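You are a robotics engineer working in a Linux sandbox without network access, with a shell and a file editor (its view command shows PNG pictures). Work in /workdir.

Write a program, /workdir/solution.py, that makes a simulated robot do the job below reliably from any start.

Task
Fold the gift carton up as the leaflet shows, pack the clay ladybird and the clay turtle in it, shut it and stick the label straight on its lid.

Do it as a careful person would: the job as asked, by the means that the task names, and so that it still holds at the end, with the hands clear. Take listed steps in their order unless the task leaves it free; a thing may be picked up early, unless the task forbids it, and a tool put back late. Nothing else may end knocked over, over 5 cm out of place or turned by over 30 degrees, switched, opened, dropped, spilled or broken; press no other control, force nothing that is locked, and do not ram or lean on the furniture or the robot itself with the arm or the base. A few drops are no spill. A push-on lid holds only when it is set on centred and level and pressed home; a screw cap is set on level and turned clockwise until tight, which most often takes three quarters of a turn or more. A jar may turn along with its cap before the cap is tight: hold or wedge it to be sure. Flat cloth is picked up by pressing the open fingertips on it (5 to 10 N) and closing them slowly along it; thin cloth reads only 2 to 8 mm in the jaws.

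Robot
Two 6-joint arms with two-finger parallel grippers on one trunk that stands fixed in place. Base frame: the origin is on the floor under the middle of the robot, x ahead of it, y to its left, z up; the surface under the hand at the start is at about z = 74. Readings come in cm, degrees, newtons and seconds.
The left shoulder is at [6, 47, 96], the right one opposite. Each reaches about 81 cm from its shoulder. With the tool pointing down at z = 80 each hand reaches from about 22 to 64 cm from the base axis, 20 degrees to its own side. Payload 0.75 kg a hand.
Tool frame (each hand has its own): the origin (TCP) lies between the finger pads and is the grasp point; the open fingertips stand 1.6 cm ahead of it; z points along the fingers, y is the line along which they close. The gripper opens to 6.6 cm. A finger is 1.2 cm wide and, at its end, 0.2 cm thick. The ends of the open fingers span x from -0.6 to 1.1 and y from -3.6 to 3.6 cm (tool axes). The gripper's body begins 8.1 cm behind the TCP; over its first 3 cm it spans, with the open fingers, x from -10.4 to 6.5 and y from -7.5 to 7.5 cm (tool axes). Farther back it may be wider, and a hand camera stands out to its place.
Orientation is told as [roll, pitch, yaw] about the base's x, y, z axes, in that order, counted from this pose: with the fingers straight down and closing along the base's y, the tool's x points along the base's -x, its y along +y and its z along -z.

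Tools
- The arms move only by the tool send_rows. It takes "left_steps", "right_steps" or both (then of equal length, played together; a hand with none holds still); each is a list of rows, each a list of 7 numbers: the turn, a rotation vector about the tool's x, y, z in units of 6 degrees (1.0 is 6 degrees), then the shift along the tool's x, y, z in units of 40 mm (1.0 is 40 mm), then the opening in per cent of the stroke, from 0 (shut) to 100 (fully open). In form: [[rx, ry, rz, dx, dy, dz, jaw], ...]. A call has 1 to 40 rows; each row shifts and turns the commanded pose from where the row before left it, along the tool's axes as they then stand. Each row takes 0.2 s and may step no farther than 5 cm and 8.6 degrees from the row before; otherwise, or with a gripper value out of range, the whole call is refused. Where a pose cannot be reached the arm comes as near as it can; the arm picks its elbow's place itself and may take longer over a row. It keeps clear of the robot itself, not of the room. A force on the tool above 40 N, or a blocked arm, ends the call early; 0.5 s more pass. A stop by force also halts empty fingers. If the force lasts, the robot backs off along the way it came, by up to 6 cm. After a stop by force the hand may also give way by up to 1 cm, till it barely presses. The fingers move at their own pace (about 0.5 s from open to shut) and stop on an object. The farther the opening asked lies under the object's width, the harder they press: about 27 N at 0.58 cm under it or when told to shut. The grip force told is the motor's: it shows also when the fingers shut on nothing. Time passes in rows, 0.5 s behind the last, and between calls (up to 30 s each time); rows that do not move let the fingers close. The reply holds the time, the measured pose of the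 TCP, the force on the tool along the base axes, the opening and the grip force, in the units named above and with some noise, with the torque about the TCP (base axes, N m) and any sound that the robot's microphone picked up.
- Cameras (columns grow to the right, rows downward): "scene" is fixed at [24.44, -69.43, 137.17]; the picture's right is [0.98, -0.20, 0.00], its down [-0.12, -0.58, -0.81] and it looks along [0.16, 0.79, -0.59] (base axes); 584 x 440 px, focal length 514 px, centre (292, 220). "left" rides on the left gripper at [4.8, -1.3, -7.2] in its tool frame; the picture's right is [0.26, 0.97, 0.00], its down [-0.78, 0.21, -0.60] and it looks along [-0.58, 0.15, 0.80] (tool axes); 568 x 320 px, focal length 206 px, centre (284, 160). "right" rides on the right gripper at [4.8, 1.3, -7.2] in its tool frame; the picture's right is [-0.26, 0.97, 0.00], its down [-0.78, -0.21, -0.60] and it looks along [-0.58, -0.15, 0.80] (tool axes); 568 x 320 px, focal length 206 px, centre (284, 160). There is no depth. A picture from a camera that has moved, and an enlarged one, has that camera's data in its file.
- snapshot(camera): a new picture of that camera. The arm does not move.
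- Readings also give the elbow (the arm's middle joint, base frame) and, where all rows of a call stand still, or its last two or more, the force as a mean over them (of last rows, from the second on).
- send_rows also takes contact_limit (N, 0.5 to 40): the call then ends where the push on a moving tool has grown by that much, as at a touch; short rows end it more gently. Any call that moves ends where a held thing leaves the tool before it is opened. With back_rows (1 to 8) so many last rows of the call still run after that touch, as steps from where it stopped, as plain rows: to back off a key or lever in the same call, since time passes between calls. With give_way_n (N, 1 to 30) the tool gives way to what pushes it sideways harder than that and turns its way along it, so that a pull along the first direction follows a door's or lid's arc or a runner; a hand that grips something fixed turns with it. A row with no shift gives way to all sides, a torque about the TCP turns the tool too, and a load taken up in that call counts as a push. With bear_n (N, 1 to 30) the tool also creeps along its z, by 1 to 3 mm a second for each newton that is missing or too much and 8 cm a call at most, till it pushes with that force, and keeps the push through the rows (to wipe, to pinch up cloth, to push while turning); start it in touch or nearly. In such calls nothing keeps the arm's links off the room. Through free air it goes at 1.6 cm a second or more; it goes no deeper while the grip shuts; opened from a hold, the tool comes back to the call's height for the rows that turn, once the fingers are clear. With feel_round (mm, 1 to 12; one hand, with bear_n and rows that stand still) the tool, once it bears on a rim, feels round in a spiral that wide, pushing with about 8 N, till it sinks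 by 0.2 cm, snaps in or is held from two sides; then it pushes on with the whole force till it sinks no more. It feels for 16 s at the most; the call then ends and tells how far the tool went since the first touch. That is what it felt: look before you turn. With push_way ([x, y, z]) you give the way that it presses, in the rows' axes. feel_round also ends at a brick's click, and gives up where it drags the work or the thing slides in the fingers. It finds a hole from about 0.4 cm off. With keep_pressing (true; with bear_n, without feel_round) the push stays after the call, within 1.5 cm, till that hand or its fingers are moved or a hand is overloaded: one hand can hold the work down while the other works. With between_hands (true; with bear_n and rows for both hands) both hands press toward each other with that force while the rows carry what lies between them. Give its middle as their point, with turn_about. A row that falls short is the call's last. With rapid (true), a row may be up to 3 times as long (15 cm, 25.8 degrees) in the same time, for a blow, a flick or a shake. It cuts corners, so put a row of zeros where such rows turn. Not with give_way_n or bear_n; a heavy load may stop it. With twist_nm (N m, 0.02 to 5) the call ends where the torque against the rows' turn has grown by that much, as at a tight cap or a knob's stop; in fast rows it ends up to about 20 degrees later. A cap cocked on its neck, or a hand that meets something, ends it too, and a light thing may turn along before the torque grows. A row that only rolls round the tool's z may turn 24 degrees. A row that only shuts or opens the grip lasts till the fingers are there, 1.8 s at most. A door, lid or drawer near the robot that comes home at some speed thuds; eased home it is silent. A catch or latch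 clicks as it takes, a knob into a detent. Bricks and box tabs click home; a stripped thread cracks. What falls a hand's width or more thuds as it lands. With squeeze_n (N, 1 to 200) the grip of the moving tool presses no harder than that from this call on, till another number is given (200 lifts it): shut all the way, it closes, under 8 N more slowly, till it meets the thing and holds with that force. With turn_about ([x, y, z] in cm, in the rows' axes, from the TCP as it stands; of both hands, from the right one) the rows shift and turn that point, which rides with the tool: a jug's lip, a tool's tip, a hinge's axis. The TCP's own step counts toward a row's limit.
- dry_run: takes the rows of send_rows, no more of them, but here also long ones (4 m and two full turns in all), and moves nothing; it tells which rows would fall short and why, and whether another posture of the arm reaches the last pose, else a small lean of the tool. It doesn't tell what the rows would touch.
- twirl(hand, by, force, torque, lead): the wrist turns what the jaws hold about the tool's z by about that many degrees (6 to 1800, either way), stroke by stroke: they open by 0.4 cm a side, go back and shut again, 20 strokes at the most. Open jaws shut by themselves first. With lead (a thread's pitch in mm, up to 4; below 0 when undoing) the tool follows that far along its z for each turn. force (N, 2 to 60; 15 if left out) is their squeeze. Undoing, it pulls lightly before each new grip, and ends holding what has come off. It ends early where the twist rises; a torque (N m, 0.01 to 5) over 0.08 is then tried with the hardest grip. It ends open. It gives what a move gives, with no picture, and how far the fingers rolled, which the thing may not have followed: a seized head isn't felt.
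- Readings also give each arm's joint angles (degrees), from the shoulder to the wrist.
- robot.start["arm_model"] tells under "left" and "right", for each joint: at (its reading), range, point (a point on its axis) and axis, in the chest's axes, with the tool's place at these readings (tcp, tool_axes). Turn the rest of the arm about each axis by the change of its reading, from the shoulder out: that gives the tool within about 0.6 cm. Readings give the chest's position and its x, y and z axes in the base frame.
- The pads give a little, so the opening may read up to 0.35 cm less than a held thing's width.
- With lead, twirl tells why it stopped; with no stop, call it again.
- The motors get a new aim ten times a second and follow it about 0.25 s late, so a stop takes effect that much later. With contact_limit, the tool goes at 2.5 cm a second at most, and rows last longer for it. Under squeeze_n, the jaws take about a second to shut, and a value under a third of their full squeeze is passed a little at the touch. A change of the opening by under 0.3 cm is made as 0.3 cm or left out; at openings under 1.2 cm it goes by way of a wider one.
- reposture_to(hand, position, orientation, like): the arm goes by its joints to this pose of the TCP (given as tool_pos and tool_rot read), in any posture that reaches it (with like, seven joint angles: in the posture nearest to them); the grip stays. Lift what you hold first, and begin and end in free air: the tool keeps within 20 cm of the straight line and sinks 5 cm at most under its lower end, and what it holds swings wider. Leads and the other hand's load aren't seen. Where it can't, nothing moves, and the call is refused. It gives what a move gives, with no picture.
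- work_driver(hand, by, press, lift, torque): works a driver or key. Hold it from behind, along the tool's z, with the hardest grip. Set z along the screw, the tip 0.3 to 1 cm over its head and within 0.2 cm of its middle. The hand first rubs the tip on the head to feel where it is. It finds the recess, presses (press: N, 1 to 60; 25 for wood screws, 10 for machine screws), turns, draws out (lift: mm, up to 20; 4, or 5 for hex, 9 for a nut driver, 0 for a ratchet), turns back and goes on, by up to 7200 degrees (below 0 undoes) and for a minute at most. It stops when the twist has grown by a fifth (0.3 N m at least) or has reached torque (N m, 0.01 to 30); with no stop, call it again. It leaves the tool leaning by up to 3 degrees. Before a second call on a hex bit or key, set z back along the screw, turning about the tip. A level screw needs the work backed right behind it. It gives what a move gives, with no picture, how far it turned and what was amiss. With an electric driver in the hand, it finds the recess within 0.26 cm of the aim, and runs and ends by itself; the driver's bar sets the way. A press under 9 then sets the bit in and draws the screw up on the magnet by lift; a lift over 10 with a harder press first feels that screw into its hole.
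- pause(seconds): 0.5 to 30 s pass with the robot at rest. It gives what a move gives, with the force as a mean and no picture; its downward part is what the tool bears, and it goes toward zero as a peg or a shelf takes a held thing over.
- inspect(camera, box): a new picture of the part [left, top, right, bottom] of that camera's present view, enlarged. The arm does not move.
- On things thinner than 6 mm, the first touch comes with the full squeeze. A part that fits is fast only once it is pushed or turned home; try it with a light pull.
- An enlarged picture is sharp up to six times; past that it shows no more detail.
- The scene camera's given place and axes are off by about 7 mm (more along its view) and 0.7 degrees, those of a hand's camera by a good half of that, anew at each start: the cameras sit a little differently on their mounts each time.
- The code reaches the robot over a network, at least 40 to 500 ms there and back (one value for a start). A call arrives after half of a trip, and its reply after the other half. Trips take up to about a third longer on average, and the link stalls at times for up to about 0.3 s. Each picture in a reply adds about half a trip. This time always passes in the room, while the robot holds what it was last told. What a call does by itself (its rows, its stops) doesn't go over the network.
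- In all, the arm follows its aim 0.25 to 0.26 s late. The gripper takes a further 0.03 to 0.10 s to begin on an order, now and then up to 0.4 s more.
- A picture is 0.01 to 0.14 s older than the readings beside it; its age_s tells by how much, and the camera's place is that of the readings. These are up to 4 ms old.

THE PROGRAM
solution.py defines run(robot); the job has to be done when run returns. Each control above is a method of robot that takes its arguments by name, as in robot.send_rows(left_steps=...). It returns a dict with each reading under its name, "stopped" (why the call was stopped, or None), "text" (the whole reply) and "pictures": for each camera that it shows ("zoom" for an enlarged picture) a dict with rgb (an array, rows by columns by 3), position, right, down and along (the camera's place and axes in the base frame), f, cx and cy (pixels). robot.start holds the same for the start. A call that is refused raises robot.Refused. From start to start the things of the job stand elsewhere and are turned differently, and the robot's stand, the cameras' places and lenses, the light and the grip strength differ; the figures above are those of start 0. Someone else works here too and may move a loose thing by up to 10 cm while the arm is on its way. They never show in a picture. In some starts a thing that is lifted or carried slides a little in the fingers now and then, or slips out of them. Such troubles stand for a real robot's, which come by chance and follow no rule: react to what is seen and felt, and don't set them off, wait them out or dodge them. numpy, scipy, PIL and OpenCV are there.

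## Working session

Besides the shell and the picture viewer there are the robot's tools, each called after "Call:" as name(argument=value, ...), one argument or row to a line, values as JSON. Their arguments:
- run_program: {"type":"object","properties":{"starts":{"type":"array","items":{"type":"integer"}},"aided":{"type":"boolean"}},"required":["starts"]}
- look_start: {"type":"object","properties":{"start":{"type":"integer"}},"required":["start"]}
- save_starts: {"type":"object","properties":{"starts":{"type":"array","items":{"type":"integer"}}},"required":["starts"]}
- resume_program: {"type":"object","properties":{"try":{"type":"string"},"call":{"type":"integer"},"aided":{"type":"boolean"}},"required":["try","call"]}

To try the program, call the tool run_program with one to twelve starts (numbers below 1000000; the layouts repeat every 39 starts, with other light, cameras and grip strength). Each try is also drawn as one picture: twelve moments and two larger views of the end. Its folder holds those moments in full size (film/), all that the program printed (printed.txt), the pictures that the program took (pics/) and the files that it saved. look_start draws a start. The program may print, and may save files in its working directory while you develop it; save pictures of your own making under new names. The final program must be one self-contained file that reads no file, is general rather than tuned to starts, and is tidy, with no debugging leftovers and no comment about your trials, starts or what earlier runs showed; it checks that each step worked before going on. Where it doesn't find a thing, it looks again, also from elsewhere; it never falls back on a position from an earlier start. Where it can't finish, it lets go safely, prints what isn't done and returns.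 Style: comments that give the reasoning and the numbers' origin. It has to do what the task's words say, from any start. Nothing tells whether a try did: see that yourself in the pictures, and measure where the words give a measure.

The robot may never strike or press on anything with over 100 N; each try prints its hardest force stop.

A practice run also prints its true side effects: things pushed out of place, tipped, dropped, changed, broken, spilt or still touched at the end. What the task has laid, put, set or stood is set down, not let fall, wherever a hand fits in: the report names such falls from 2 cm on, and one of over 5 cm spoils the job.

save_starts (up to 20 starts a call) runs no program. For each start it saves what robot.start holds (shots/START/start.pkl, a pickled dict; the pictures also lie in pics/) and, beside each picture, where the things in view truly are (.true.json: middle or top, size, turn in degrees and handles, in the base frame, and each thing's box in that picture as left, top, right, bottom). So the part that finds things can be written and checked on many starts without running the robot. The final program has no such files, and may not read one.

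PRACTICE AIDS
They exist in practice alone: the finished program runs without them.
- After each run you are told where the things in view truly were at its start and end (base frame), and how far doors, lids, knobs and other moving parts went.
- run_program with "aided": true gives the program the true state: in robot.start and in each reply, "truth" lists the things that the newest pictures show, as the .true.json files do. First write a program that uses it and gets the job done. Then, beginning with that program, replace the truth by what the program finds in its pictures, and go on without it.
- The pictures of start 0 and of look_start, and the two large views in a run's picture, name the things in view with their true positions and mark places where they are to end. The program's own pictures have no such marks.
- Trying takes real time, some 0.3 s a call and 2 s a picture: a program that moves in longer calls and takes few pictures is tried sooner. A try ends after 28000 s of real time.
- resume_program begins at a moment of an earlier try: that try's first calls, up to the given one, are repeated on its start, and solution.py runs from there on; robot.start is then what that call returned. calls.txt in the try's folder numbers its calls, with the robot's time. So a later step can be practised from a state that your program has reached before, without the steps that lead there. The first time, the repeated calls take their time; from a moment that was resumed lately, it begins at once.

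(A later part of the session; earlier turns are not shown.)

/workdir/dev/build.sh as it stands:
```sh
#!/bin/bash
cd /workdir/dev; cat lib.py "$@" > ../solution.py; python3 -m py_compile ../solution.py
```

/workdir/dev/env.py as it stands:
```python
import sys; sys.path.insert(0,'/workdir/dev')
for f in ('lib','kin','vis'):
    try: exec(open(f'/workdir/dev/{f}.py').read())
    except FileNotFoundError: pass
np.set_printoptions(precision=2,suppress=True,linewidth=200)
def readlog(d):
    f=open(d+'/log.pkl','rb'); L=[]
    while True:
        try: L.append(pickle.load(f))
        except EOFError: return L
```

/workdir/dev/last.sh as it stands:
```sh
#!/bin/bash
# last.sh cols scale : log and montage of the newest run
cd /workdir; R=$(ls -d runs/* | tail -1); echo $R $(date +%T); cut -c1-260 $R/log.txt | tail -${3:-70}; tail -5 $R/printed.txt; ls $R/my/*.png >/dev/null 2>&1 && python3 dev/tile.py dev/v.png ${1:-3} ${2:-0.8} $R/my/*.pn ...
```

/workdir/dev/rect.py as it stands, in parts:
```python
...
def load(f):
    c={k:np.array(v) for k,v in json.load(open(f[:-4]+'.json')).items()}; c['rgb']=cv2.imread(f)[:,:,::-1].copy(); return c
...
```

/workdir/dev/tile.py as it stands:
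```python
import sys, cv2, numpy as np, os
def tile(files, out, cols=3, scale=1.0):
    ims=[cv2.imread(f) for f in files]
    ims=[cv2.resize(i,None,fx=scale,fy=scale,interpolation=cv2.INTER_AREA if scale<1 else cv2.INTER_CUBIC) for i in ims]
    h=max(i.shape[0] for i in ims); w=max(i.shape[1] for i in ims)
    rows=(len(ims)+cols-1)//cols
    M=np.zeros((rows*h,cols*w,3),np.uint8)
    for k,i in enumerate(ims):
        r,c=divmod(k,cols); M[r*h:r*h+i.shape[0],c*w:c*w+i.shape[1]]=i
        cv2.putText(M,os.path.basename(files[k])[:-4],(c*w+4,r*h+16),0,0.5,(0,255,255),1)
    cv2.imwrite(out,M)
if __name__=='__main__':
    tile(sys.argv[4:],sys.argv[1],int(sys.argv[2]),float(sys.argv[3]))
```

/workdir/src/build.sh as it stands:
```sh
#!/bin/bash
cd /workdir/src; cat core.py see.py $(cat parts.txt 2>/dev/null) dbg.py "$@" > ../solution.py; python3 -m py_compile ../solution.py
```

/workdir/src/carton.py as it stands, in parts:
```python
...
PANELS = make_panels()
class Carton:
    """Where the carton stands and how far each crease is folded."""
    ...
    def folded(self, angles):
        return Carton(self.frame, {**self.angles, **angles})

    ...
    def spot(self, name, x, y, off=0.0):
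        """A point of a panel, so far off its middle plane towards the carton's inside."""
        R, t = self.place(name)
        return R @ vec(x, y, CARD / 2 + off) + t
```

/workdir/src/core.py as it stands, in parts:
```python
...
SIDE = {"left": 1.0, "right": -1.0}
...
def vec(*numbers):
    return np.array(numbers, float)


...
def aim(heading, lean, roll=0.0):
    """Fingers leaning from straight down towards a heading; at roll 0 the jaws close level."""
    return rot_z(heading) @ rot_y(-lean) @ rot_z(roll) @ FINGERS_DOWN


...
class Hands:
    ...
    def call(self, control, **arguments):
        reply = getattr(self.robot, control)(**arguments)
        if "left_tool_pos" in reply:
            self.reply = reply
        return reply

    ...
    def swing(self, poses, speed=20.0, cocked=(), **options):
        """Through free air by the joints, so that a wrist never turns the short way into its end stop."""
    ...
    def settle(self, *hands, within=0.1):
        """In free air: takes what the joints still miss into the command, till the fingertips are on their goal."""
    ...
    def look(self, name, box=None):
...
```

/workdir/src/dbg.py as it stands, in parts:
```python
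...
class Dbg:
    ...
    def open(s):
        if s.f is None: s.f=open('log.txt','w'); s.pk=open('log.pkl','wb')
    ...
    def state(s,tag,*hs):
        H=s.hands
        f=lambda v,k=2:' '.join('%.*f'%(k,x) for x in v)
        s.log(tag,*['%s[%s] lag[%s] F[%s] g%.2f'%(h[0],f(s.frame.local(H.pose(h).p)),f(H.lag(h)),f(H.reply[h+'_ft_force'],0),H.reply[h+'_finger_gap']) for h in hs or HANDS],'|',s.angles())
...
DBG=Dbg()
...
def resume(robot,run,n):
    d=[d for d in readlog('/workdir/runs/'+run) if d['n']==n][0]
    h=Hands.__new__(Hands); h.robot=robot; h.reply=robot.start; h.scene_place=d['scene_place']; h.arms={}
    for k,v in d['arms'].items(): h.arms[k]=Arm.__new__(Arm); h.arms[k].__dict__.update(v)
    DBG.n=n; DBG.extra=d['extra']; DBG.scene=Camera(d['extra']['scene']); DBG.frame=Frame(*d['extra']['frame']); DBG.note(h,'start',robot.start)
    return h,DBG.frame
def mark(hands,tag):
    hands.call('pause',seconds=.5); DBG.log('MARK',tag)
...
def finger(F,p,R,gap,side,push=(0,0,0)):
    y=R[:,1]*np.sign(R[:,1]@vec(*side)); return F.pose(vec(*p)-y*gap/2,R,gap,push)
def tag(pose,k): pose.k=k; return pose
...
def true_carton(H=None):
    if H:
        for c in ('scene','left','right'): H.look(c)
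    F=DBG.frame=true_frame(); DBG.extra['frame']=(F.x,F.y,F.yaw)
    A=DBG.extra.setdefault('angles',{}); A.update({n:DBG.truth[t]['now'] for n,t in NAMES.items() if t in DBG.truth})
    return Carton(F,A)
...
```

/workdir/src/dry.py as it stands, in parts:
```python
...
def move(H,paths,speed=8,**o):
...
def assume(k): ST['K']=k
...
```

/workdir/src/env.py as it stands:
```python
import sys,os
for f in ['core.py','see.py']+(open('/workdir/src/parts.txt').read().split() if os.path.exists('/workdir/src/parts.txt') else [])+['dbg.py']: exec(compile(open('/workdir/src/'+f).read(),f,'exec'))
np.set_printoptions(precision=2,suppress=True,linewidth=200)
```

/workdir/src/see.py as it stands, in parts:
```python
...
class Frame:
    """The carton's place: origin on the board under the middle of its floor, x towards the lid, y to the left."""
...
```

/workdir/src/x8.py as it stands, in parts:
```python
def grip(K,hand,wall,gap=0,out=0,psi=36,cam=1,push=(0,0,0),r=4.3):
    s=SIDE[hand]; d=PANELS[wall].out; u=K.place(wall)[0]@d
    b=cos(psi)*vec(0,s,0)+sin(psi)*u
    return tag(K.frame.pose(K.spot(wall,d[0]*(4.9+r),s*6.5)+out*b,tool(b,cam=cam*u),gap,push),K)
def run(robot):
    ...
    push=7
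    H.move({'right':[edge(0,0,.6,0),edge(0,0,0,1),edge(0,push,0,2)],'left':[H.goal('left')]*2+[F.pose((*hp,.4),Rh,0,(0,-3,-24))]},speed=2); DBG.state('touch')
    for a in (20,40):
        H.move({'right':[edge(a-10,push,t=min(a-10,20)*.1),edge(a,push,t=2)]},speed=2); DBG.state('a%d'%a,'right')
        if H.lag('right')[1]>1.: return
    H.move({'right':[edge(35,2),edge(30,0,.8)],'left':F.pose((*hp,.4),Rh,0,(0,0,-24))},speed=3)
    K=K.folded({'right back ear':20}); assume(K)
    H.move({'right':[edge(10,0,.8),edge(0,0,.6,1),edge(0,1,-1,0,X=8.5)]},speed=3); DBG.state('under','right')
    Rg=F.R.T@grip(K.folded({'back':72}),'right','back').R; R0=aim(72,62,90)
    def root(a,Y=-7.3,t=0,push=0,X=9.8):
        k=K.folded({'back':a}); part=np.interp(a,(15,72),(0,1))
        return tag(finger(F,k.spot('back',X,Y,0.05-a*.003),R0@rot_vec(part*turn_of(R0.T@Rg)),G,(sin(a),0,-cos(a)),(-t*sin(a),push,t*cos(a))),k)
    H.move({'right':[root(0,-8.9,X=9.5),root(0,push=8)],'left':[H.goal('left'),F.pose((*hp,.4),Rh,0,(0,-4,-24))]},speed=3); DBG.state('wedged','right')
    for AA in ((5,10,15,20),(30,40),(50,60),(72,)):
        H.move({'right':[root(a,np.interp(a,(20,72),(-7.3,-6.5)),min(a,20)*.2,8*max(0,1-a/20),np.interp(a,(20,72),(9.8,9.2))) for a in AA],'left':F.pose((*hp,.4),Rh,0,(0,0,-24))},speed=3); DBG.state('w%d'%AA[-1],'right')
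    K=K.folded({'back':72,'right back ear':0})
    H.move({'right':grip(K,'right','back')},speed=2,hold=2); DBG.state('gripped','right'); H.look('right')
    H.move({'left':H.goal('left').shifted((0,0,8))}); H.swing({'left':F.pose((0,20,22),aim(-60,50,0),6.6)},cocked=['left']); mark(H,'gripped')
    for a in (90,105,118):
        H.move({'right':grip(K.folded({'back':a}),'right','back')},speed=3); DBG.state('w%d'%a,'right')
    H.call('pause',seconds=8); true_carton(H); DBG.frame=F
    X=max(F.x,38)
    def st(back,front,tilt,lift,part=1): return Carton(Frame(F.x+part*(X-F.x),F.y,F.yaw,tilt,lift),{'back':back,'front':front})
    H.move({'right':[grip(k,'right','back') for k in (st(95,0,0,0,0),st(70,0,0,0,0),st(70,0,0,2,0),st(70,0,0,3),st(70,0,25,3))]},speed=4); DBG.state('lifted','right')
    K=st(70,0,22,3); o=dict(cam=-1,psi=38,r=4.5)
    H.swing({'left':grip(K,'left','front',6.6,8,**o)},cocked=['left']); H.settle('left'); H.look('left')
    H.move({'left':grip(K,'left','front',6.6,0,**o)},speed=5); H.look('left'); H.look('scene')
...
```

```bash
cd /workdir/src; sed -i "s/h.arms\[k\].__dict__.update(v)/h.arms[k].push=np.zeros(3); h.arms[k].__dict__.update(v)/" dbg.py; Q=1 python3 dry.py x8.py 0,0 | cut -c1-230
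```

```text
1 L12 [-32, -20, 120, 0, 71, -2] [30, -10, 115, -34, 14, -25]
2 L12 [-58, 35, 90, 0, 34, 89] [30, 24, 122, -67, -39, -53]
3 L13 [-58, 39, 91, 0, 29, 89] [30, 35, 121, -57, -44, -66]
4 L14 [-58, 41, 91, 0, 28, 89] [30, 35, 121, -57, -44, -66]
5 L17 [-58, 41, 91, 0, 28, 89] [32, 38, 119, -54, -44, -68]
6 L19 [-58, 41, 91, 0, 28, 89] [32, 35, 119, -55, -42, -66]
7 L19 [-58, 41, 91, 0, 28, 89] [33, 33, 119, -56, -41, -63]
8 L21 [-58, 41, 91, 0, 28, 89] [32, 33, 120, -57, -42, -64]
9 L23 [-58, 41, 91, 0, 28, 89] [32, 39, 116, -54, -43, -67]
10 L28 r.rail/right inner 0.5, r.f+/right back ear -1.2, [-58, 41, 91, 0, 28, 89] [36, 43, 108, -52, -41, -64]
11 L30 r.f+/right back ear -1.1, r.f+/back -0.3, [-58, 41, 91, 0, 28, 89] [36, 40, 109, -57, -42, -68]
12 L30 r.f+/back -0.4, r.f+/right back ear -1.1, [-58, 41, 91, 0, 28, 89] [34, 40, 108, -72, -48, -86]
13 L30 r.f+/back -0.4, r.f+/right back ear -0.5, r.f+/right wing -0.7, [-58, 41, 91, 0, 28, 89] [33, 39, 106, -88, -51, -102]
14 L30 [-58, 41, 91, 0, 28, 89] [34, 39, 104, -97, -51, -112], r.rail/right wing 0.4, r.cam/right wing 0.7
15 L32 r.rail/right wing 0.4, r.cam/right wing -0.9, [-58, 41, 91, 0, 28, 89] [31, 43, 97, -101, -53, -109]
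16 L33 r.rail/right wing 0.4, r.cam/right wing 0.1, [-58, 32, 89, 0, 38, 89] [31, 43, 97, -101, -53, -109]
17 L33 r.rail/right wing 0.4, r.cam/right wing 0.1, [-30, -10, 115, 59, 14, -7] [31, 43, 97, -101, -53, -109]
18 L33 r.rail/right wing 0.4, r.cam/right wing 0.1, [-33, -16, 137, 118, -23, -103] [31, 43, 97, -101, -53, -109]
19 L35 r.rail/right wing 0.4, r.cam/right wing 0.1, [-33, -16, 137, 118, -23, -103] [35, 37, 109, -85, -41, -136]
20 L35 [-33, -16, 137, 118, -23, -103] [39, 35, 117, -62, -37, -168], r.rail/right wing 0.4, r.cam/right wing 0.1
21 L35 r JUMP [ 43.  35. 122. -39. -40. 163.], [-33, -16, 137, 118, -23, -103] [43, 35, 122, -39, -40, 163], r.rail/right wing 0.4, r.cam/right wing 0.1
22 L39 r JUMP [  40.   35.  117.  -59.  -37. -171.], r.rail/right wing 0.4, r.cam/right wing 0.1, [-33, -16, 137, 118, -23, -103] [25, 59, 64, -112, -78, -71]
23 L41 r.rail/right wing 0.4, r.cam/right wing 0.2, l.f-/stand -1.4, l.rail/stand -2.5, [-69, 27, 154, -15, -78, 72] [25, 59, 64, -112, -78, -71]
24 L42 l.f-/stand -1.3, l.rail/stand -2.5, r.rail/right wing 0.4, r.cam/right wing 0.3, r.f-/back -0.4, r.f-/lid -0.4, r.f-/right back ear -0.4, r.f-/right wing -0.5, [-65, 33, 138, -11, -68, 74] [25, 59, 64, -112, -78, -71]
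25 L43 [-65, 33, 138, -11, -68, 74] [25, 59, 64, -112, -78, -71], l.rail/stand 0.1, r.f-/back -0.4, r.f-/lid -0.4, r.f-/right back ear -0.4, r.f-/right wing -0.5, r.rail/right wing 0.5, r.cam/right wing 0.7
26 L47<48 l.rail/stand 0.2, r.rail/right wing 0.4, r.cam/right wing 0.1, [-53, 19, 133, 16, -35, 38] [28, 48, 84, -108, -58, -99]
27 L47<48 r.rail/right wing 0.4, r.cam/right wing 0.1, r.rail/right inner -0.4, r.d405/right inner -0.0, r.rail/right front ear 0.2, [-45, 16, 124, 61, -25, -12] [33, 39, 102, -89, -41, -135], r.rail/right rim 0.5
28 L47<49 r.rail/right wing 0.4, r.rail/right inner 0.3, r.cam/right wing 0.1, r.d405/right inner 0.4, [-61, 26, 138, -5, -53, 62] [27, 49, 79, -111, -65, -88], l.rail/stand -0.0
29 L47<49 r.rail/right wing 0.4, r.cam/right wing 0.1, [-39, 24, 115, 95, -40, -62] [28, 47, 83, -110, -61, -93]
30 L47<49 r.rail/right wing 0.4, r.cam/right wing 0.1, l.rail/left wing 0.5, l.d405/left wing -0.6, [-29, 53, 82, 106, -81, -111] [30, 39, 94, -105, -50, -109], l.f+/left back ear -1.2, l.rail/left rim 0.7, l.rail/left inner 0.3
31 L47<50 l.d405/left wing -0.5, r.rail/right wing 0.4, r.cam/right wing 0.1, l.rail/left wing 0.1, [-42, 27, 120, 78, -36, -40] [32, 39, 98, -98, -45, -121]
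32 L47<50 r.rail/right wing 0.4, r.cam/right wing 0.1, [-42, 31, 119, 74, -37, -35] [32, 42, 98, -96, -45, -125]
33 L51 r.rail/right wing 0.4, r.cam/right wing 0.1, [-33, 18, 129, 87, -40, -42] [32, 42, 98, -96, -45, -125]
```

```bash
cd /workdir/src; python3 - <<'E'
s=open('x8.py').read()
s=s.replace("'back':72","'back':62").replace("(15,72)","(15,62)").replace("(20,72)","(20,62)").replace("(50,60),(72,)","(50,62)")
a=s.index("    for a in (90,105,118)")
s=s[:a]+'''    def st(back,front,tilt,lift,yaw,X=39): return Carton(Frame(X,F.y,yaw,tilt,lift),{'back':back,'front':front})
    H.move({'right':[grip(k,'right','back') for k in (st(62,0,0,0,0,F.x),st(40,0,-15,4,0,F.x),st(34,0,0,7,0,F.x),st(34,0,8,7,-22))]},speed=4); DBG.state('lifted','right')
    now=[34,0,8,7,-22]; K=st(*now); o=dict(cam=-1,psi=34,r=4.6)
    H.swing({'left':grip(K,'left','front',6.6,8,**o)},cocked=['left']); H.settle('left'); H.look('left')
    H.move({'left':grip(K,'left','front',6.6,0,**o)},speed=5); H.look('left'); H.look('scene')
    H.move({'left':grip(K,'left','front',0,0,**o)},speed=2,hold=2); DBG.state('both'); mark(H,'both')
    def to(*new):
        S=np.linspace(now,new,7)[1:]; now[:]=new
        H.move({'left':[grip(st(*s),'left','front',**o) for s in S],'right':[grip(st(*s),'right','back') for s in S]},speed=4); DBG.state(str(new))
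    to(34,80,0,6,-10); to(34,150,0,6,0); H.call('pause',seconds=10); true_carton(H); DBG.frame=F
    to(34,75,0,6,0); to(90,72,15,3,0); to(150,68,55,2,0); H.call('pause',seconds=10); true_carton(H); DBG.frame=F
    to(88,88,0,2,0); to(88,88,0,0,0); K=st(*now)
    H.move({'left':[grip(K,'left','front',5,x,**o) for x in (0,8)]},speed=4); true_carton(H); DBG.state('free'); mark(H,'walls')
'''
open('x8.py','w').write(s)
E
Q=1 python3 dry.py x8.py 0,0 | sed 's/r.rail.right wing 0.4,*//;s/r.cam.right wing 0.1,*//' | tail -n +13 | cut -c1-230
```

```text
13 L30 r.f+/back -0.4, r.f+/right back ear -0.3, r.f+/right wing -0.7, [-58, 41, 91, 0, 28, 89] [32, 43, 97, -103, -59, -100], 
14 L32  r.cam/right wing -0.9, [-58, 41, 91, 0, 28, 89] [30, 48, 90, -105, -60, -97]
15 L33   [-58, 32, 89, 0, 38, 89] [30, 48, 90, -105, -60, -97]
16 L33   [-30, -10, 115, 59, 14, -7] [30, 48, 90, -105, -60, -97]
17 L33   [-33, -16, 137, 118, -23, -103] [30, 48, 90, -105, -60, -97]
18 L35   [-33, -16, 137, 118, -23, -103] [22, 48, 91, -92, -72, -69]
19 L37  r.cam/right wing 0.2, [-23, 38, 144, 55, -86, 85] [22, 48, 91, -92, -72, -69]
20 L38  r.cam/right wing 0.2, [-37, 40, 133, 42, -80, 79] [22, 48, 91, -92, -72, -69]
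21 L39 [-37, 40, 133, 42, -80, 79] [22, 48, 91, -92, -72, -69],  r.cam/right wing 0.2
22 L42<43   r.d405/feeder 0.5, [-36, 25, 117, 89, -44, -36] [23, 54, 74, -104, -77, -65]
23 L42<43   l.rail/left inner -0.1, [-28, 51, 84, 103, -80, -111] [24, 65, 51, -110, -88, -56], l.rail/left back ear 0.2, l.rail/left rim 0.6
24 L42<44   [-44, 21, 126, 62, -34, -18] [24, 65, 51, -110, -88, -56]
25 L42<44   [-39, 24, 119, 81, -39, -42] [29, 44, 86, -109, -56, -101]
26 L42<44   r.rail/right inner -0.4, r.d405/right inner -0.0, [-29, 37, 88, 109, -68, -99] [32, 38, 100, -93, -41, -132], l.f+/left wing -1.1, r.f-/right front ear -0.3, r.rail/right front ear 0.4, r.rail/right rim 0.5
27 L42<45  r.rail/right inner 0.2,  r.d405/right inner 0.4, [-40, 29, 119, 75, -41, -35] [31, 40, 96, -100, -46, -120]
28 L42<45   [-40, 33, 119, 72, -41, -31] [31, 43, 95, -98, -45, -123]
29 L46   [-30, 21, 128, 83, -45, -35] [31, 43, 95, -98, -45, -123]
```

```bash
cd /workdir/src; sed -i 's/to(34,80,0,6,-10); to(34,150,0,6,0)/to(34,80,0,7,-15); to(34,150,-4,7,-5)/; s/to(34,75,0,6,0)/to(34,75,-4,7,-5)/' x8.py; ./build.sh x8.py
```

```text
(no output)
```

Call:
resume_program(
  try="008_start3",
  call=24,
  aided=true,
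)

```text
start 3: the program ran to its end; ended at 189 s after 55 calls; force stops 0; side effects: gift back is still touched; gift right back ear is still touched; picture: runs/025_start3/film.png
truly, at the start (base frame, cm): gift carton middle [33.5, 0.1, 74.7], turned -90.0 degrees; clay ladybird middle [50.1, 21.9, 75.5], turned -81.0 degrees; gift carton inside top [33.9, 0.1, 74.9], turned -90.0 degrees; clay turtle middle [49.0, 34.8, 75.5], turned -90.0 degrees; label middle [43.9, -32.0, 82.1], turned -90.0 degrees; gift carton right outer wall middle [33.4, -11.2, 74.7], turned to 0.0 degrees (shut 90.0, open 0.0); gift carton right wall top middle [33.4, -14.5, 74.7], turned to -0.0 degrees (shut 90.0, open 0.0); gift carton right inner wall middle [33.4, -17.7, 74.7], turned to -0.0 degrees (shut 90.0, open 0.0); gift carton right front ear middle [25.7, -10.0, 74.7], turned to -0.0 degrees (shut 90.0, open 0.0); gift carton right back ear middle [41.1, -10.1, 74.7], turned to 0.0 degrees (shut 90.0, open 0.0); gift carton front wall middle [25.7, 0.1, 74.7], turned to 0.0 degrees (shut 90.0, open 0.0); gift carton back wall middle [41.4, 0.0, 74.7], turned to -0.0 degrees (shut 90.0, open 0.0); blue craft board middle [41.0, 0.0, 74.3], turned -90.0 degrees; gift carton left inner wall middle [33.6, 17.8, 74.7], turned to -0.0 degrees (shut 90.0, open 0.0); gift carton right lid wing middle [49.0, -9.3, 74.7], turned to 0.0 degrees (shut 90.0, open 0.0); gift carton left wall top middle [33.5, 14.6, 74.7], turned to -0.0 degrees (shut 90.0, open 0.0)
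truly, at the end (base frame, cm): gift carton middle [39.0, 0.5, 74.8], turned -89.0 degrees; gift carton inside top [39.4, 0.5, 74.9], turned -89.0 degrees; clay turtle middle [49.0, 34.8, 75.5], turned -90.0 degrees; label middle [43.9, -32.0, 82.1], turned -90.0 degrees; gift carton right back ear middle [43.9, -9.6, 77.6], turned to 5.7 degrees (shut 90.0, open 0.0); gift carton right lid wing middle [44.5, -8.8, 85.4], turned to -1.3 degrees (shut 90.0, open 0.0); gift carton right outer wall middle [39.1, -10.8, 74.8], turned to -0.4 degrees (shut 90.0, open 0.0); gift carton left front ear middle [33.4, 10.6, 77.5], turned to -1.3 degrees (shut 90.0, open 0.0); gift carton back wall middle [44.0, 0.6, 77.7], turned to 87.6 degrees (shut 90.0, open 0.0); gift carton right wall top middle [39.1, -14.1, 74.8], turned to -0.0 degrees (shut 90.0, open 0.0); gift carton lid middle [44.3, 0.6, 85.4], turned to 0.1 degrees (shut 90.0, open 0.0); blue craft board middle [41.0, 0.1, 74.3], turned -90.0 degrees; gift carton right front ear middle [33.7, -9.7, 77.6], turned to -1.3 degrees (shut 90.0, open 0.0); gift carton left wall top middle [38.8, 15.1, 74.8], turned to 0.0 degrees (shut 90.0, open 0.0); gift carton left lid wing middle [44.1, 9.9, 85.4], turned to 1.4 degrees (shut 90.0, open 0.0); gift carton left outer wall middle [38.8, 11.8, 74.8], turned to 0.9 degrees (shut 90.0, open 0.0)
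truly, parts that move: gift carton right outer wall turns from 90 (shut) to 0 (open) degrees: 0 at the start, -4.1 to 0.4 on the way, -0.4 at the end; gift carton right wall top turns from 90 (shut) to 0 (open) degrees: -0 at the start, -0 to -0 on the way, -0 at the end; gift carton right inner wall turns from 90 (shut) to 0 (open) degrees: -0 at the start, -0 to -0 on the way, -0 at the end; gift carton right front ear turns from 90 (shut) to 0 (open) degrees: -0 at the start, -2.1 to 0.4 on the way, -1.3 at the end; gift carton right back ear turns from 90 (shut) to 0 (open) degrees: 0 at the start, 0 to 42.7 on the way, 5.7 at the end; gift carton front wall turns from 90 (shut) to 0 (open) degrees: 0 at the start, 0 to 136.2 on the way, 89.5 at the end; gift carton back wall turns from 90 (shut) to 0 (open) degrees: -0 at the start, -0 to 135.1 on the way, 87.6 at the end; gift carton left inner wall turns from 90 (shut) to 0 (open) degrees: -0 at the start, -0 to -0 on the way, -0 at the end
```

```bash
cd /workdir; dev/last.sh 4 0.6
```

```text
runs/025_start3 10:19:09
28 pre l[1.33 0.98 1.39] lag[-0.17 -0.02 -0.11] F[1 -2 3] g0.00 r[8.04 -12.43 3.60] lag[-0.28 -0.39 -0.94] F[-4 -3 6] g6.59 |  C-0.0,0.1,0.1 y0 t0
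31 [-0.09, -1.17, -0.23, -0.55, 0.01, 0.61]
34 held l[1.35 1.34 0.21] lag[-0.15 0.34 -0.19] F[8 -12 22] g0.00 r[8.23 -11.89 4.68] lag[-0.08 0.14 0.14] F[-2 -1 -7] g6.59 |  C-0.1,0.1,0.1 y0 t0
35 touch l[1.27 1.44 0.19] lag[-0.22 0.45 -0.21] F[1 3 26] g0.00 r[7.65 -10.75 2.96] lag[-0.66 0.29 -0.07] F[-4 -12 6] g6.59 |  C-0.1,0.3,0.1 y0 t0
36 a20 r[7.42 -10.35 4.70] lag[-0.89 0.40 0.10] F[6 -7 -6] g6.59 | rbe=20 C-0.2,0.3,0.1 y0 t0
37 a40 r[7.36 -9.42 6.19] lag[-0.94 0.52 0.20] F[-1 -10 -0] g6.59 | rbe=43 C-0.2,0.3,0.1 y0 t0
39 under r[8.68 -9.69 3.29] lag[-0.33 0.34 0.26] F[-5 -4 5] g6.59 | rbe=18 C-0.2,0.3,0.1 y0 t0
40 wedged r[9.55 -5.61 3.06] lag[-0.72 0.22 -0.05] F[-6 -16 2] g6.59 | bw=10 rbe=31 C-0.2,0.3,0.1 y0 t0
41 w20 r[8.70 -5.57 4.04] lag[-0.83 0.22 -0.71] F[-1 -1 -6] g6.59 | bw=25 rbe=33 C-0.2,0.3,0.1 y0 t0
42 w40 r[5.76 -5.71 5.41] lag[-1.01 0.04 -0.22] F[-7 -6 -0] g6.59 | bw=52 rbe=24 C-0.2,0.3,0.1 y0 t0
43 w62 r[3.30 -6.76 5.22] lag[-0.83 -0.25 -0.21] F[-3 -5 -2] g6.59 | bw=68 lid=-2 rbe=19 rlw=-3 C-0.2,0.3,0.1 y0 t0
44 gripped r[6.53 -6.89 3.75] lag[-0.39 -0.39 -0.20] F[-12 -7 5] g0.22 | bw=58 rbe=5 C-0.5,0.3,0.1 y-2 t0
50 MARK gripped
51 lifted r[11.17 -9.44 8.50] lag[-0.08 -0.23 -0.54] F[10 4 -9] g0.18 | bw=29 rbe=6 C5.8,0.4,6.7 y-23 t2
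58 both l[-0.82 9.44 8.96] lag[0.02 -0.08 -0.19] F[-2 1 5] g0.26 r[11.26 -9.49 8.74] lag[0.01 -0.27 -0.30] F[5 2 -6] g0.18 | bw=35 rbe=6 C6.0,0.4,7.5 y-23 t9
59 MARK both
60 (34, 80, 0, 7, -15) l[1.21 7.78 11.45] lag[-0.39 0.02 -0.23] F[-7 3 4] g0.30 r[11.71 -8.61 9.09] lag[-0.34 -0.24 -0.47] F[-9 -3 2] g0.22 | bw=40 fw=70 rbe=4 C5.6,0.4,6.6 y-16 t5
61 (34, 150, -4, 7, -5) l[4.63 6.37 9.13] lag[-0.31 -0.23 0.09] F[-7 2 6] g0.30 r[12.55 -7.13 8.93] lag[-0.68 -0.04 -0.87] F[-15 -5 0] g0.22 | bw=45 fw=136 lbe=-8 lfe=-1 rbe=2 rfe=-1 C5.1,0.4,6.1 y-5 t8
66 (34, 75, -4, 7, -5) l[-0.73 7.00 10.31] lag[-0.37 -0.02 -0.51] F[7 -6 -8] g0.26 r[12.85 -7.08 9.09] lag[-0.38 0.02 -0.71] F[-4 1 1] g0.22 | bw=38 fw=72 lbe=-1 lfe=-1 rbe=3 rfe=-1 C5.2,0.4,6.0 y-5 t4
67 (90, 72, 15, 3, 0) l[-0.04 6.63 9.63] lag[-0.66 0.13 -0.65] F[-6 2 2] g0.26 r[11.12 -6.24 7.20] lag[-0.42 0.16 -0.10] F[10 7 -4] g0.22 | bw=82 fw=77 lbe=-1 lfe=-1 rbe=4 rfe=-1 C5.0,0.8,3.9 y-1 t11
68 (150, 68, 55, 2, 0) l[6.08 6.34 13.25] lag[-1.13 -0.21 -0.79] F[-10 3 0] g0.26 r[10.09 -6.52 6.44] lag[0.03 -0.10 0.00] F[11 6 -6] g0.22 | bw=135 fw=77 lbe=-1 lfe=-1 llw=-1 lid=-5 rbe=2 rfe=-1 row=-4 C6.8,0.6,5.6 y-1 t45
73 (88, 88, 0, 2, 0) l[0.13 6.41 6.57] lag[-0.24 -0.09 -0.18] F[2 -3 4] g0.26 r[10.12 -6.34 6.31] lag[-0.46 0.07 -0.13] F[-10 -3 4] g0.18 | bw=88 fw=89 lbe=-1 lfe=-1 llw=1 rbe=5 rfe=-1 rlw=-1 row=-2 C5.2,0.6,1.8 y0 t2
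74 (88, 88, 0, 0, 0) l[0.29 6.18 5.14] lag[-0.08 -0.32 0.39] F[-6 5 12] g0.26 r[10.42 -6.41 4.53] lag[-0.16 0.01 0.08] F[-8 -4 5] g0.18 | bw=88 fw=90 lbe=-1 lfe=-1 llw=1 low=1 rbe=6 rfe=-1 rlw=-1 row=-1 C5.3,0.5,0.2 y1 t0
78 free l[-5.26 12.70 8.92] lag[-0.29 -0.00 -0.30] F[6 -5 -7] g4.96 r[5.02 -7.08 4.51] lag[-0.05 -0.03 0.06] F[-7 -4 4] g0.18 | bw=88 lfe=-1 llw=1 low=1 rbe=6 rfe=-1 rlw=-1 C0.0,0.0,0.2 y0 t0
79 MARK walls
```

View /workdir/dev/v.png

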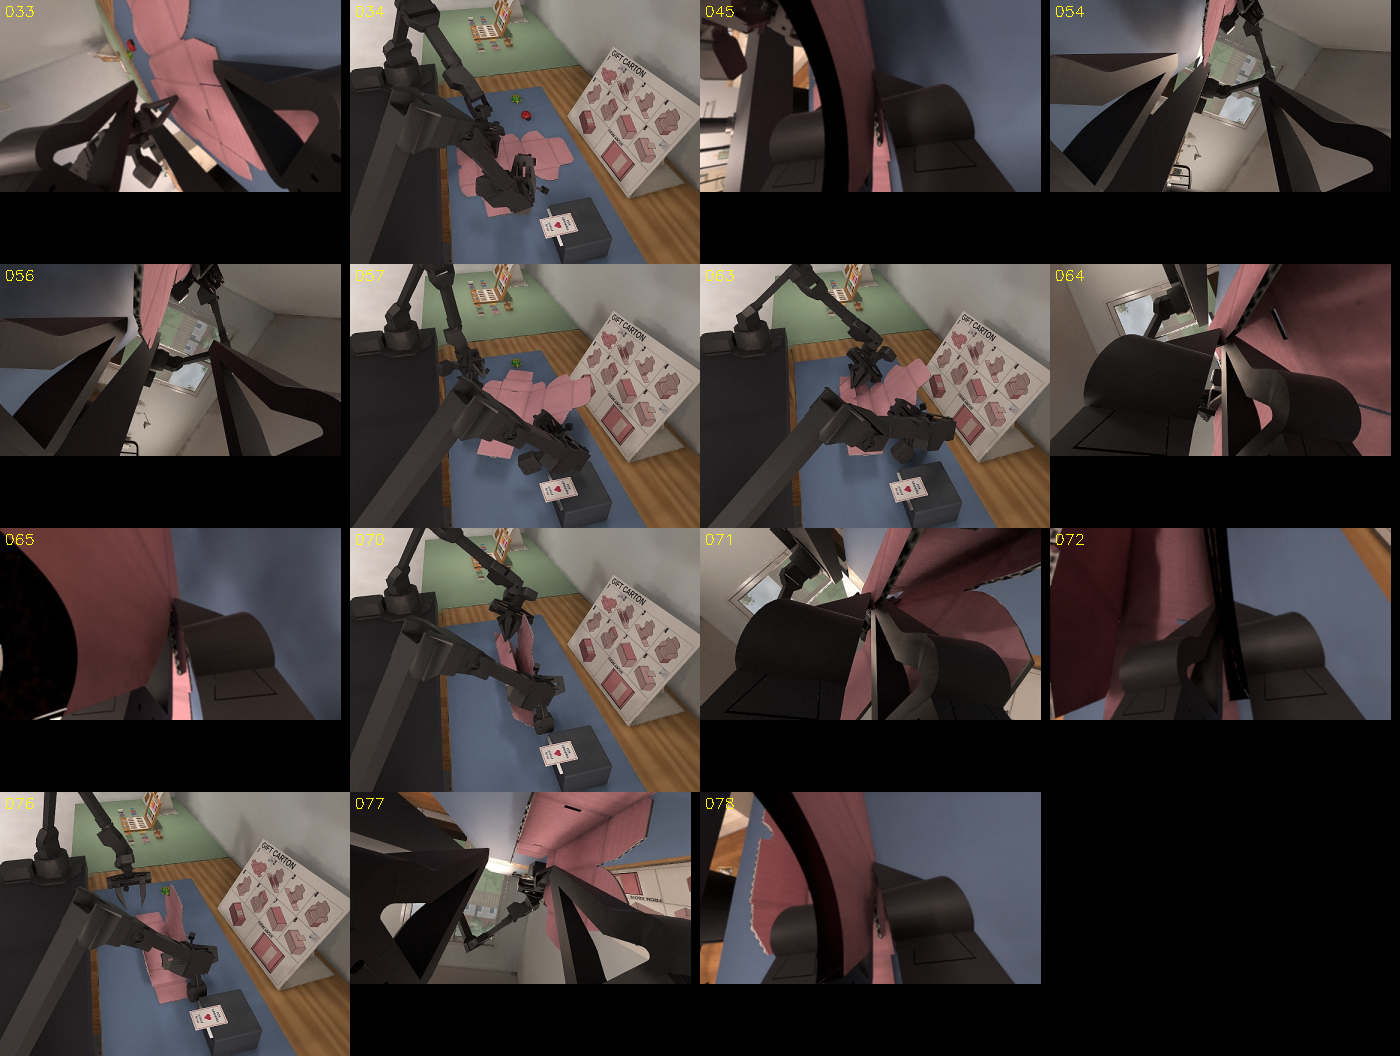

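```bash
cd /workdir/src; head -4 x8.py > g.py; cat g.py > x9.py; cat >> x9.py <<'E'
def ear(H,K,hand,wall):
    s=SIDE[hand]; d=PANELS[wall].out[0]; name='%s %s ear'%(hand,wall); F=K.frame; R=aim(-90*s,60,0)
    def at(a,gap,r=3.2,off=-.5,out=0):
        k=K.folded({name:a}); return tag(finger(F,k.spot(name,d*7.2,s*(8+r),off)+out*vec(0,s,.5),R,gap,(-d,0,0)),k)
    H.swing({hand:at(0,0,off=-1.8,out=4)},cocked=[hand]); H.settle(hand)
    H.move({hand:[at(0,0,off=-1.8),at(30,0),at(60,1.5,off=-.3),at(90,5.5,off=-.2)]},speed=5); DBG.state('e90',hand)
    H.move({hand:[at(110,5.5,off=-.2),at(130,5,off=-.2)]},speed=4); DBG.state('e130',hand)
    def pinch(gap,y=5.6,a=160): return tag(finger(F,K.spot(wall,d*7.2,s*y,-.15),R,gap,(d,0,0)),K.folded({name:a}))
    H.move({hand:[pinch(2.8,5.8,135),pinch(.9)]},speed=3,hold=2); H.look(hand); DBG.state('pinched',hand); H.call('pause',seconds=4)
    H.move({hand:[at(130,5,off=-.2),at(100,5.5,off=-.4),at(95,5.5,off=-.4,out=5)]},speed=6); DBG.state('eout',hand)
    return K.folded({name:95})
def run(robot):
    H,F=resume(robot,'025_start3',59); F=DBG.frame=Frame(33.5,.1,0)
    def st(back,front,tilt,lift,yaw,X=39): return Carton(Frame(X,F.y,yaw,tilt,lift),{'back':back,'front':front})
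    now=[34,0,8,7,-22]; K=st(*now); assume(K); o=dict(cam=-1,psi=34,r=4.6)
    def to(*new,f=0):
        S=np.linspace(now,new,7)[1:]; now[:]=new
        H.move({'left':[grip(st(*s),'left','front',push=(0,0,-f*(i+1)/6),**o) for i,s in enumerate(S)],'right':[grip(st(*s),'right','back',push=(0,0,f*(i+1)/6)) for i,s in enumerate(S)]},speed=5); H.look('scene'); DBG.state(str(new))
    to(30,80,0,7,-15); to(28,156,-8,7,-5,f=5); H.call('pause',seconds=10)
    to(34,80,-4,7,-5); to(90,75,15,3,0); to(158,68,58,2,0,f=-5); H.call('pause',seconds=10)
    to(88,88,0,3,0); K=st(*now)
    H.move({'left':[grip(K,'left','front',5,x,**o) for x in (0,9)]},speed=6); H.look('scene'); DBG.frame=K.frame; DBG.state('free'); mark(H,'walls')
    for w in ('front','back'): K=ear(H,K,'left',w)
    H.look('left'); H.look('scene'); DBG.state('ears'); mark(H,'ears')
E
Q=1 python3 dry.py x9.py 0,0 | sed 's/r.rail.right wing 0.4,*//;s/r.cam.right wing 0.1,*//' | cut -c1-230; ./build.sh x9.py
```

```text
1 L22<23   r.d405/feeder 0.5, [-34, 25, 113, 98, -49, -41] [22, 51, 81, -99, -75, -65]
2 L22<23   r.d405/feeder 0.6, l.rail/left back ear 0.3, l.rail/left inner -0.4, [-28, 54, 77, 108, -84, -112] [24, 57, 65, -108, -81, -61], l.rail/left outer 0.7, l.rail/left rim 0.4, l.wrist/left inner 0.6
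3 L22<24 l.rail/left back ear 0.5, l.rail/left inner 0.3,   [-40, 22, 122, 76, -38, -26] [24, 55, 67, -109, -80, -63]
4 L22<24   [-39, 25, 117, 85, -41, -48] [29, 44, 86, -109, -56, -101]
5 L22<24   r.rail/right inner -0.8, r.d405/right inner -0.4, l.f+/left wing -1.1, r.rail/right front ear 0.2, r.rail/right rim 0.2, [-28, 39, 85, 110, -70, -102] [33, 37, 104, -86, -38, -141], l.f+/lid -0.4, l.f-/lid -0.4, l.f-/le
6 L22<25 l.f+/left wing -1.3, r.rail/right front ear 0.6,  r.rail/right rim 0.7, r.rail/right inner -0.2,  r.d405/right inner 0.0, [-40, 28, 119, 77, -40, -38] [31, 39, 96, -101, -46, -118]
7 L26   [-29, 14, 129, 90, -46, -44] [31, 39, 96, -101, -46, -118]
8 L9<27   [-27, 25, 133, 78, -52, -25] [31, 39, 96, -101, -46, -118]
9 L10<27   [-35, 33, 120, 73, -48, -30] [31, 39, 96, -101, -46, -118]
10 L11<27   [-38, 34, 118, 71, -46, -31] [31, 39, 96, -101, -46, -118]
11 L13<27   [-39, 34, 117, 71, -46, -32] [31, 39, 96, -101, -46, -118]
12 L14<27   [-28, 26, 127, 80, -51, -32] [31, 39, 96, -101, -46, -118]
13 L9<27   [-18, 37, 103, 97, -56, -46] [31, 39, 96, -101, -46, -118]
14 L10<27   [-28, 41, 101, 89, -50, -45] [31, 39, 96, -101, -46, -118]
15 L11<27   [-30, 42, 97, 89, -48, -48] [31, 39, 96, -101, -46, -118], l.rail/left wing 0.6
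16 L13<27 l.rail/left wing 0.3,   [-31, 43, 97, 88, -48, -48] [31, 39, 96, -101, -46, -118]
17 L14<27 l.rail/left wing 0.6,   [-22, 35, 107, 94, -54, -45] [31, 39, 96, -101, -46, -118]
```

Call:
resume_program(
  try="025_start3",
  call=59,
  aided=true,
)

```text
start 3: the program ran to its end; ended at 223 s after 38 calls; force stops 0; side effects: gift back is still touched; gift right back ear is still touched; picture: runs/026_start3/film.png
truly, at the start (base frame, cm): gift carton middle [33.5, 0.1, 74.7], turned -90.0 degrees; clay ladybird middle [50.1, 21.9, 75.5], turned -81.0 degrees; gift carton inside top [33.9, 0.1, 74.9], turned -90.0 degrees; clay turtle middle [49.0, 34.8, 75.5], turned -90.0 degrees; label middle [43.9, -32.0, 82.1], turned -90.0 degrees; gift carton right outer wall middle [33.4, -11.2, 74.7], turned to 0.0 degrees (shut 90.0, open 0.0); gift carton right wall top middle [33.4, -14.5, 74.7], turned to -0.0 degrees (shut 90.0, open 0.0); gift carton right inner wall middle [33.4, -17.7, 74.7], turned to -0.0 degrees (shut 90.0, open 0.0); gift carton right front ear middle [25.7, -10.0, 74.7], turned to -0.0 degrees (shut 90.0, open 0.0); gift carton right back ear middle [41.1, -10.1, 74.7], turned to 0.0 degrees (shut 90.0, open 0.0); gift carton front wall middle [25.7, 0.1, 74.7], turned to 0.0 degrees (shut 90.0, open 0.0); gift carton back wall middle [41.4, 0.0, 74.7], turned to -0.0 degrees (shut 90.0, open 0.0); blue craft board middle [41.0, 0.0, 74.3], turned -90.0 degrees; gift carton left inner wall middle [33.6, 17.8, 74.7], turned to -0.0 degrees (shut 90.0, open 0.0); gift carton right lid wing middle [49.0, -9.3, 74.7], turned to 0.0 degrees (shut 90.0, open 0.0); gift carton left wall top middle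 [33.5, 14.6, 74.7], turned to -0.0 degrees (shut 90.0, open 0.0)
truly, at the end (base frame, cm): gift carton middle [39.5, 0.5, 76.3], turned -90.0 degrees; clay turtle middle [49.0, 34.8, 75.5], turned -90.0 degrees; label middle [43.9, -32.0, 82.1], turned -90.0 degrees; gift carton right back ear middle [44.2, -9.7, 80.2], turned to 2.7 degrees (shut 90.0, open 0.0); gift carton right lid wing middle [44.7, -9.1, 88.1], turned to 0.7 degrees (shut 90.0, open 0.0); gift carton left back ear middle [42.2, 8.1, 80.6], turned to 98.7 degrees (shut 90.0, open 0.0); gift carton left lid wing middle [44.7, 9.6, 88.4], turned to -1.3 degrees (shut 90.0, open 0.0); gift carton left wall top middle [39.6, 15.1, 76.4], turned to 0.6 degrees (shut 90.0, open 0.0); gift carton left outer wall middle [39.5, 11.8, 76.4], turned to -1.8 degrees (shut 90.0, open 0.0); gift carton right outer wall middle [39.5, -10.8, 76.1], turned to 0.9 degrees (shut 90.0, open 0.0); gift carton back wall middle [44.3, 0.4, 80.6], turned to 72.4 degrees (shut 90.0, open 0.0); gift carton left inner wall middle [39.6, 18.3, 76.4], turned to 0.4 degrees (shut 90.0, open 0.0); gift carton right wall top middle [39.5, -14.1, 76.1], turned to 0.4 degrees (shut 90.0, open 0.0); gift carton lid middle [44.7, 0.3, 88.3], turned to -1.2 degrees (shut 90.0, open 0.0); gift carton left front ear middle [34.0, 10.6, 77.8], turned to 6.8 degrees (shut 90.0, open 0.0); gift carton right front ear middle [33.7, -9.6, 77.3], turned to -1.1 degrees (shut 90.0, open 0.0)
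truly, parts that move: gift carton right outer wall turns from 90 (shut) to 0 (open) degrees: 0 at the start, -1.2 to 0.9 on the way, 0.9 at the end; gift carton right wall top turns from 90 (shut) to 0 (open) degrees: -0 at the start, -0 to 0.4 on the way, 0.4 at the end; gift carton right inner wall turns from 90 (shut) to 0 (open) degrees: -0 at the start, -0 to 0.2 on the way, 0.2 at the end; gift carton right front ear turns from 90 (shut) to 0 (open) degrees: -0 at the start, -1.1 to 0.4 on the way, -1.1 at the end; gift carton right back ear turns from 90 (shut) to 0 (open) degrees: 0 at the start, -9.6 to 42.7 on the way, 2.7 at the end; gift carton front wall turns from 90 (shut) to 0 (open) degrees: 0 at the start, 0 to 141.4 on the way, 109.2 at the end; gift carton back wall turns from 90 (shut) to 0 (open) degrees: -0 at the start, -0 to 138.2 on the way, 72.4 at the end; gift carton left inner wall turns from 90 (shut) to 0 (open) degrees: -0 at the start, -0 to 0.4 on the way, 0.4 at the end
```

```bash
cd /workdir; dev/last.sh 4 0.6
```

```text
runs/026_start3 10:33:45
61 (30, 80, 0, 7, -15) l[1.35 7.72 11.54] lag[-0.33 -0.03 -0.14] F[-7 1 4] g0.30 r[11.90 -8.75 8.85] lag[-0.25 -0.24 -0.45] F[-10 -3 4] g0.22 | bw=36 fw=70 C5.7,0.4,6.6 y-16 t5
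63 (28, 156, -8, 7, -5) l[4.82 7.35 6.76] lag[-0.35 0.80 -1.47] F[-8 3 8] g0.70 r[12.80 -6.16 10.60] lag[-0.48 1.04 0.92] F[-16 -5 -2] g0.44 | bw=27 fw=140 lbe=-4 lfe=-6 lwt=1 lid=-2 rbe=-10 rlw=-7 row=-1 C5.8,1.0,5.2 y-8 t18
66 (34, 80, -4, 7, -5) l[-0.31 7.07 10.43] lag[-0.41 0.07 -0.50] F[8 -5 -8] g0.26 r[12.80 -7.20 8.96] lag[-0.39 0.00 -0.83] F[15 6 -7] g0.18 | bw=34 fw=80 lfe=-1 low=1 lwt=1 lid=-2 rlw=-1 row=-1 C5.2,0.7,6.0 y-5 t4
68 (90, 75, 15, 3, 0) l[0.34 6.69 9.64] lag[-0.60 0.19 -0.65] F[-6 4 1] g0.26 r[11.14 -6.36 7.07] lag[-0.37 0.14 -0.24] F[11 7 -6] g0.22 | bw=80 fw=81 lfe=-1 low=1 lwt=1 lid=-2 rbe=-1 rfe=-1 rlw=-1 row=-1 C5.1,0.9,3.8 y-1 t9
70 (158, 68, 58, 2, 0) l[8.19 6.04 14.67] lag[0.28 -0.46 0.49] F[-15 2 1] g0.33 r[8.41 -6.31 5.71] lag[-1.24 0.19 -0.67] F[10 4 -4] g0.63 | bw=137 fw=77 lfe=-1 llw=-2 low=-1 lid=-1 rfe=-1 rlw=1 row=-1 C6.5,1.4,6.3 y-12 t55
73 (88, 88, 0, 3, 0) l[0.22 6.48 7.55] lag[-0.22 -0.02 -0.20] F[2 0 3] g0.26 r[10.24 -6.60 7.27] lag[-0.31 -0.10 -0.17] F[-9 -4 4] g0.22 | bw=77 fw=97 lbe=-1 lfe=-1 low=-1 lwt=1 lid=-1 rfe=-1 rlw=1 C5.3,1.1,2.8 y0 t12
75 free l[-5.59 13.87 9.34] lag[-0.36 -0.09 -0.44] F[7 -5 -6] g4.96 r[5.06 -6.77 4.34] lag[0.01 -0.27 -0.10] F[-7 -4 4] g0.22 | bw=77 lfe=-1 low=-1 lwt=1 lid=-1 rfe=-1 rlw=1 C0.3,1.0,-0.2 y-1 t12
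76 MARK walls
81 e90 l[-4.56 8.48 2.39] lag[-0.03 0.28 -0.17] F[5 -2 -8] g5.48 | bw=78 fw=112 lbe=-1 lfe=16 low=-5 lwt=1 lid=-1 rfe=-1 rlw=1 row=1 C2.1,0.0,-0.6 y-4 t13
82 e130 l[-4.99 6.21 2.40] lag[-0.09 0.11 -0.14] F[-6 6 5] g5.14 | bw=77 fw=116 lfe=15 low=-6 lwt=1 lid=-1 rfe=-1 rlw=1 row=1 C2.0,0.1,-0.7 y-4 t14
84 pinched l[-4.74 5.74 2.10] lag[-0.06 0.14 -0.34] F[7 -3 -8] g0.85 | bw=75 fw=109 lbe=-1 lfe=12 low=-2 lwt=1 lid=-1 rfe=-1 rlw=1 row=1 C1.5,0.4,-0.9 y-3 t15
86 eout l[-4.63 13.09 4.87] lag[-0.12 -0.03 -0.19] F[6 -3 -8] g5.51 | bw=74 lbe=-1 lfe=7 low=-2 lwt=1 lid=-1 rfe=-1 rlw=1 row=1 C0.8,0.8,-1.0 y-2 t16
89 e90 l[4.61 8.24 2.46] lag[0.08 0.04 -0.10] F[-7 5 5] g5.48 | bw=72 lbe=96 lfe=7 llw=-1 low=-2 lwt=1 lid=-1 rfe=-1 rlw=1 row=1 C0.3,0.3,-1.1 y1 t16
90 e130 l[4.74 6.02 2.50] lag[-0.16 -0.08 -0.04] F[-8 4 3] g5.00 | bw=73 lbe=130 lfe=7 llw=-1 low=-2 lwt=1 lid=-1 rfe=-1 rlw=1 row=1 C0.6,0.4,-1.2 y0 t16
92 pinched l[4.83 5.71 2.26] lag[0.15 0.11 -0.18] F[-8 5 4] g0.89 | bw=72 lbe=168 lfe=7 llw=-1 low=-2 lwt=1 lid=-1 rfe=-1 rlw=1 row=1 C0.4,0.3,-1.3 y1 t16
94 eout l[4.46 12.92 4.67] lag[-0.05 -0.20 -0.39] F[9 -4 -7] g5.51 | bw=72 lbe=99 lfe=7 llw=-1 low=-2 lwt=1 lid=-1 rfe=-1 rlw=1 row=1 C0.5,0.4,-1.3 y0 t16
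96 ears l[4.46 12.92 4.67] lag[-0.05 -0.20 -0.39] F[9 -4 -7] g5.51 r[5.27 -6.92 4.19] lag[0.22 -0.42 -0.25] F[-1 -1 -0] g0.22 | bw=72 lbe=99 lfe=7 llw=-1 low=-2 lwt=1 lid=-1 rfe=-1 rlw=1 row=1 C0.5,0.4,-1.3 y0 t16
97 MARK ears
```

```bash
cd /workdir/src
python3 - <<'E'
from env import *
L=pickle.load(open('/workdir/dev/lay.pkl','rb')); print(type(L), (list(L.items())[0] if isinstance(L,dict) else L[0]).__repr__()[:600])
E
```

```text
<class 'dict'> (0, {'gift carton': {'name': 'gift carton', 'centre': [28.6, 1.7, 74.7], 'size': [16.6, 9.8, 0.3], 'yaw': -90.0, 'tilt': 0, 'foot_top_z': [74.6, 74.9], 'box': [164, 0, 206, 16]}, 'clay ladybird': {'name': 'clay ladybird', 'centre': [40.0, 39.9, 75.5], 'size': [5.4, 3.8, 1.8], 'yaw': 72.0, 'tilt': 0, 'foot_top_z': [74.6, 76.4], 'box': [344, 100, 368, 121]}, 'gift carton inside': {'name': 'gift carton inside', 'top': [29.0, 1.7, 74.9], 'size': [12.2, 7.1], 'yaw': -90.0}, 'clay turtle': {'name': 'clay turtle', 'centre': [25.7, 32.9, 75.5], 'size': [5.8, 4.2, 1.8], 'yaw': 55.0, 'tilt': 0, 'foot_to
```

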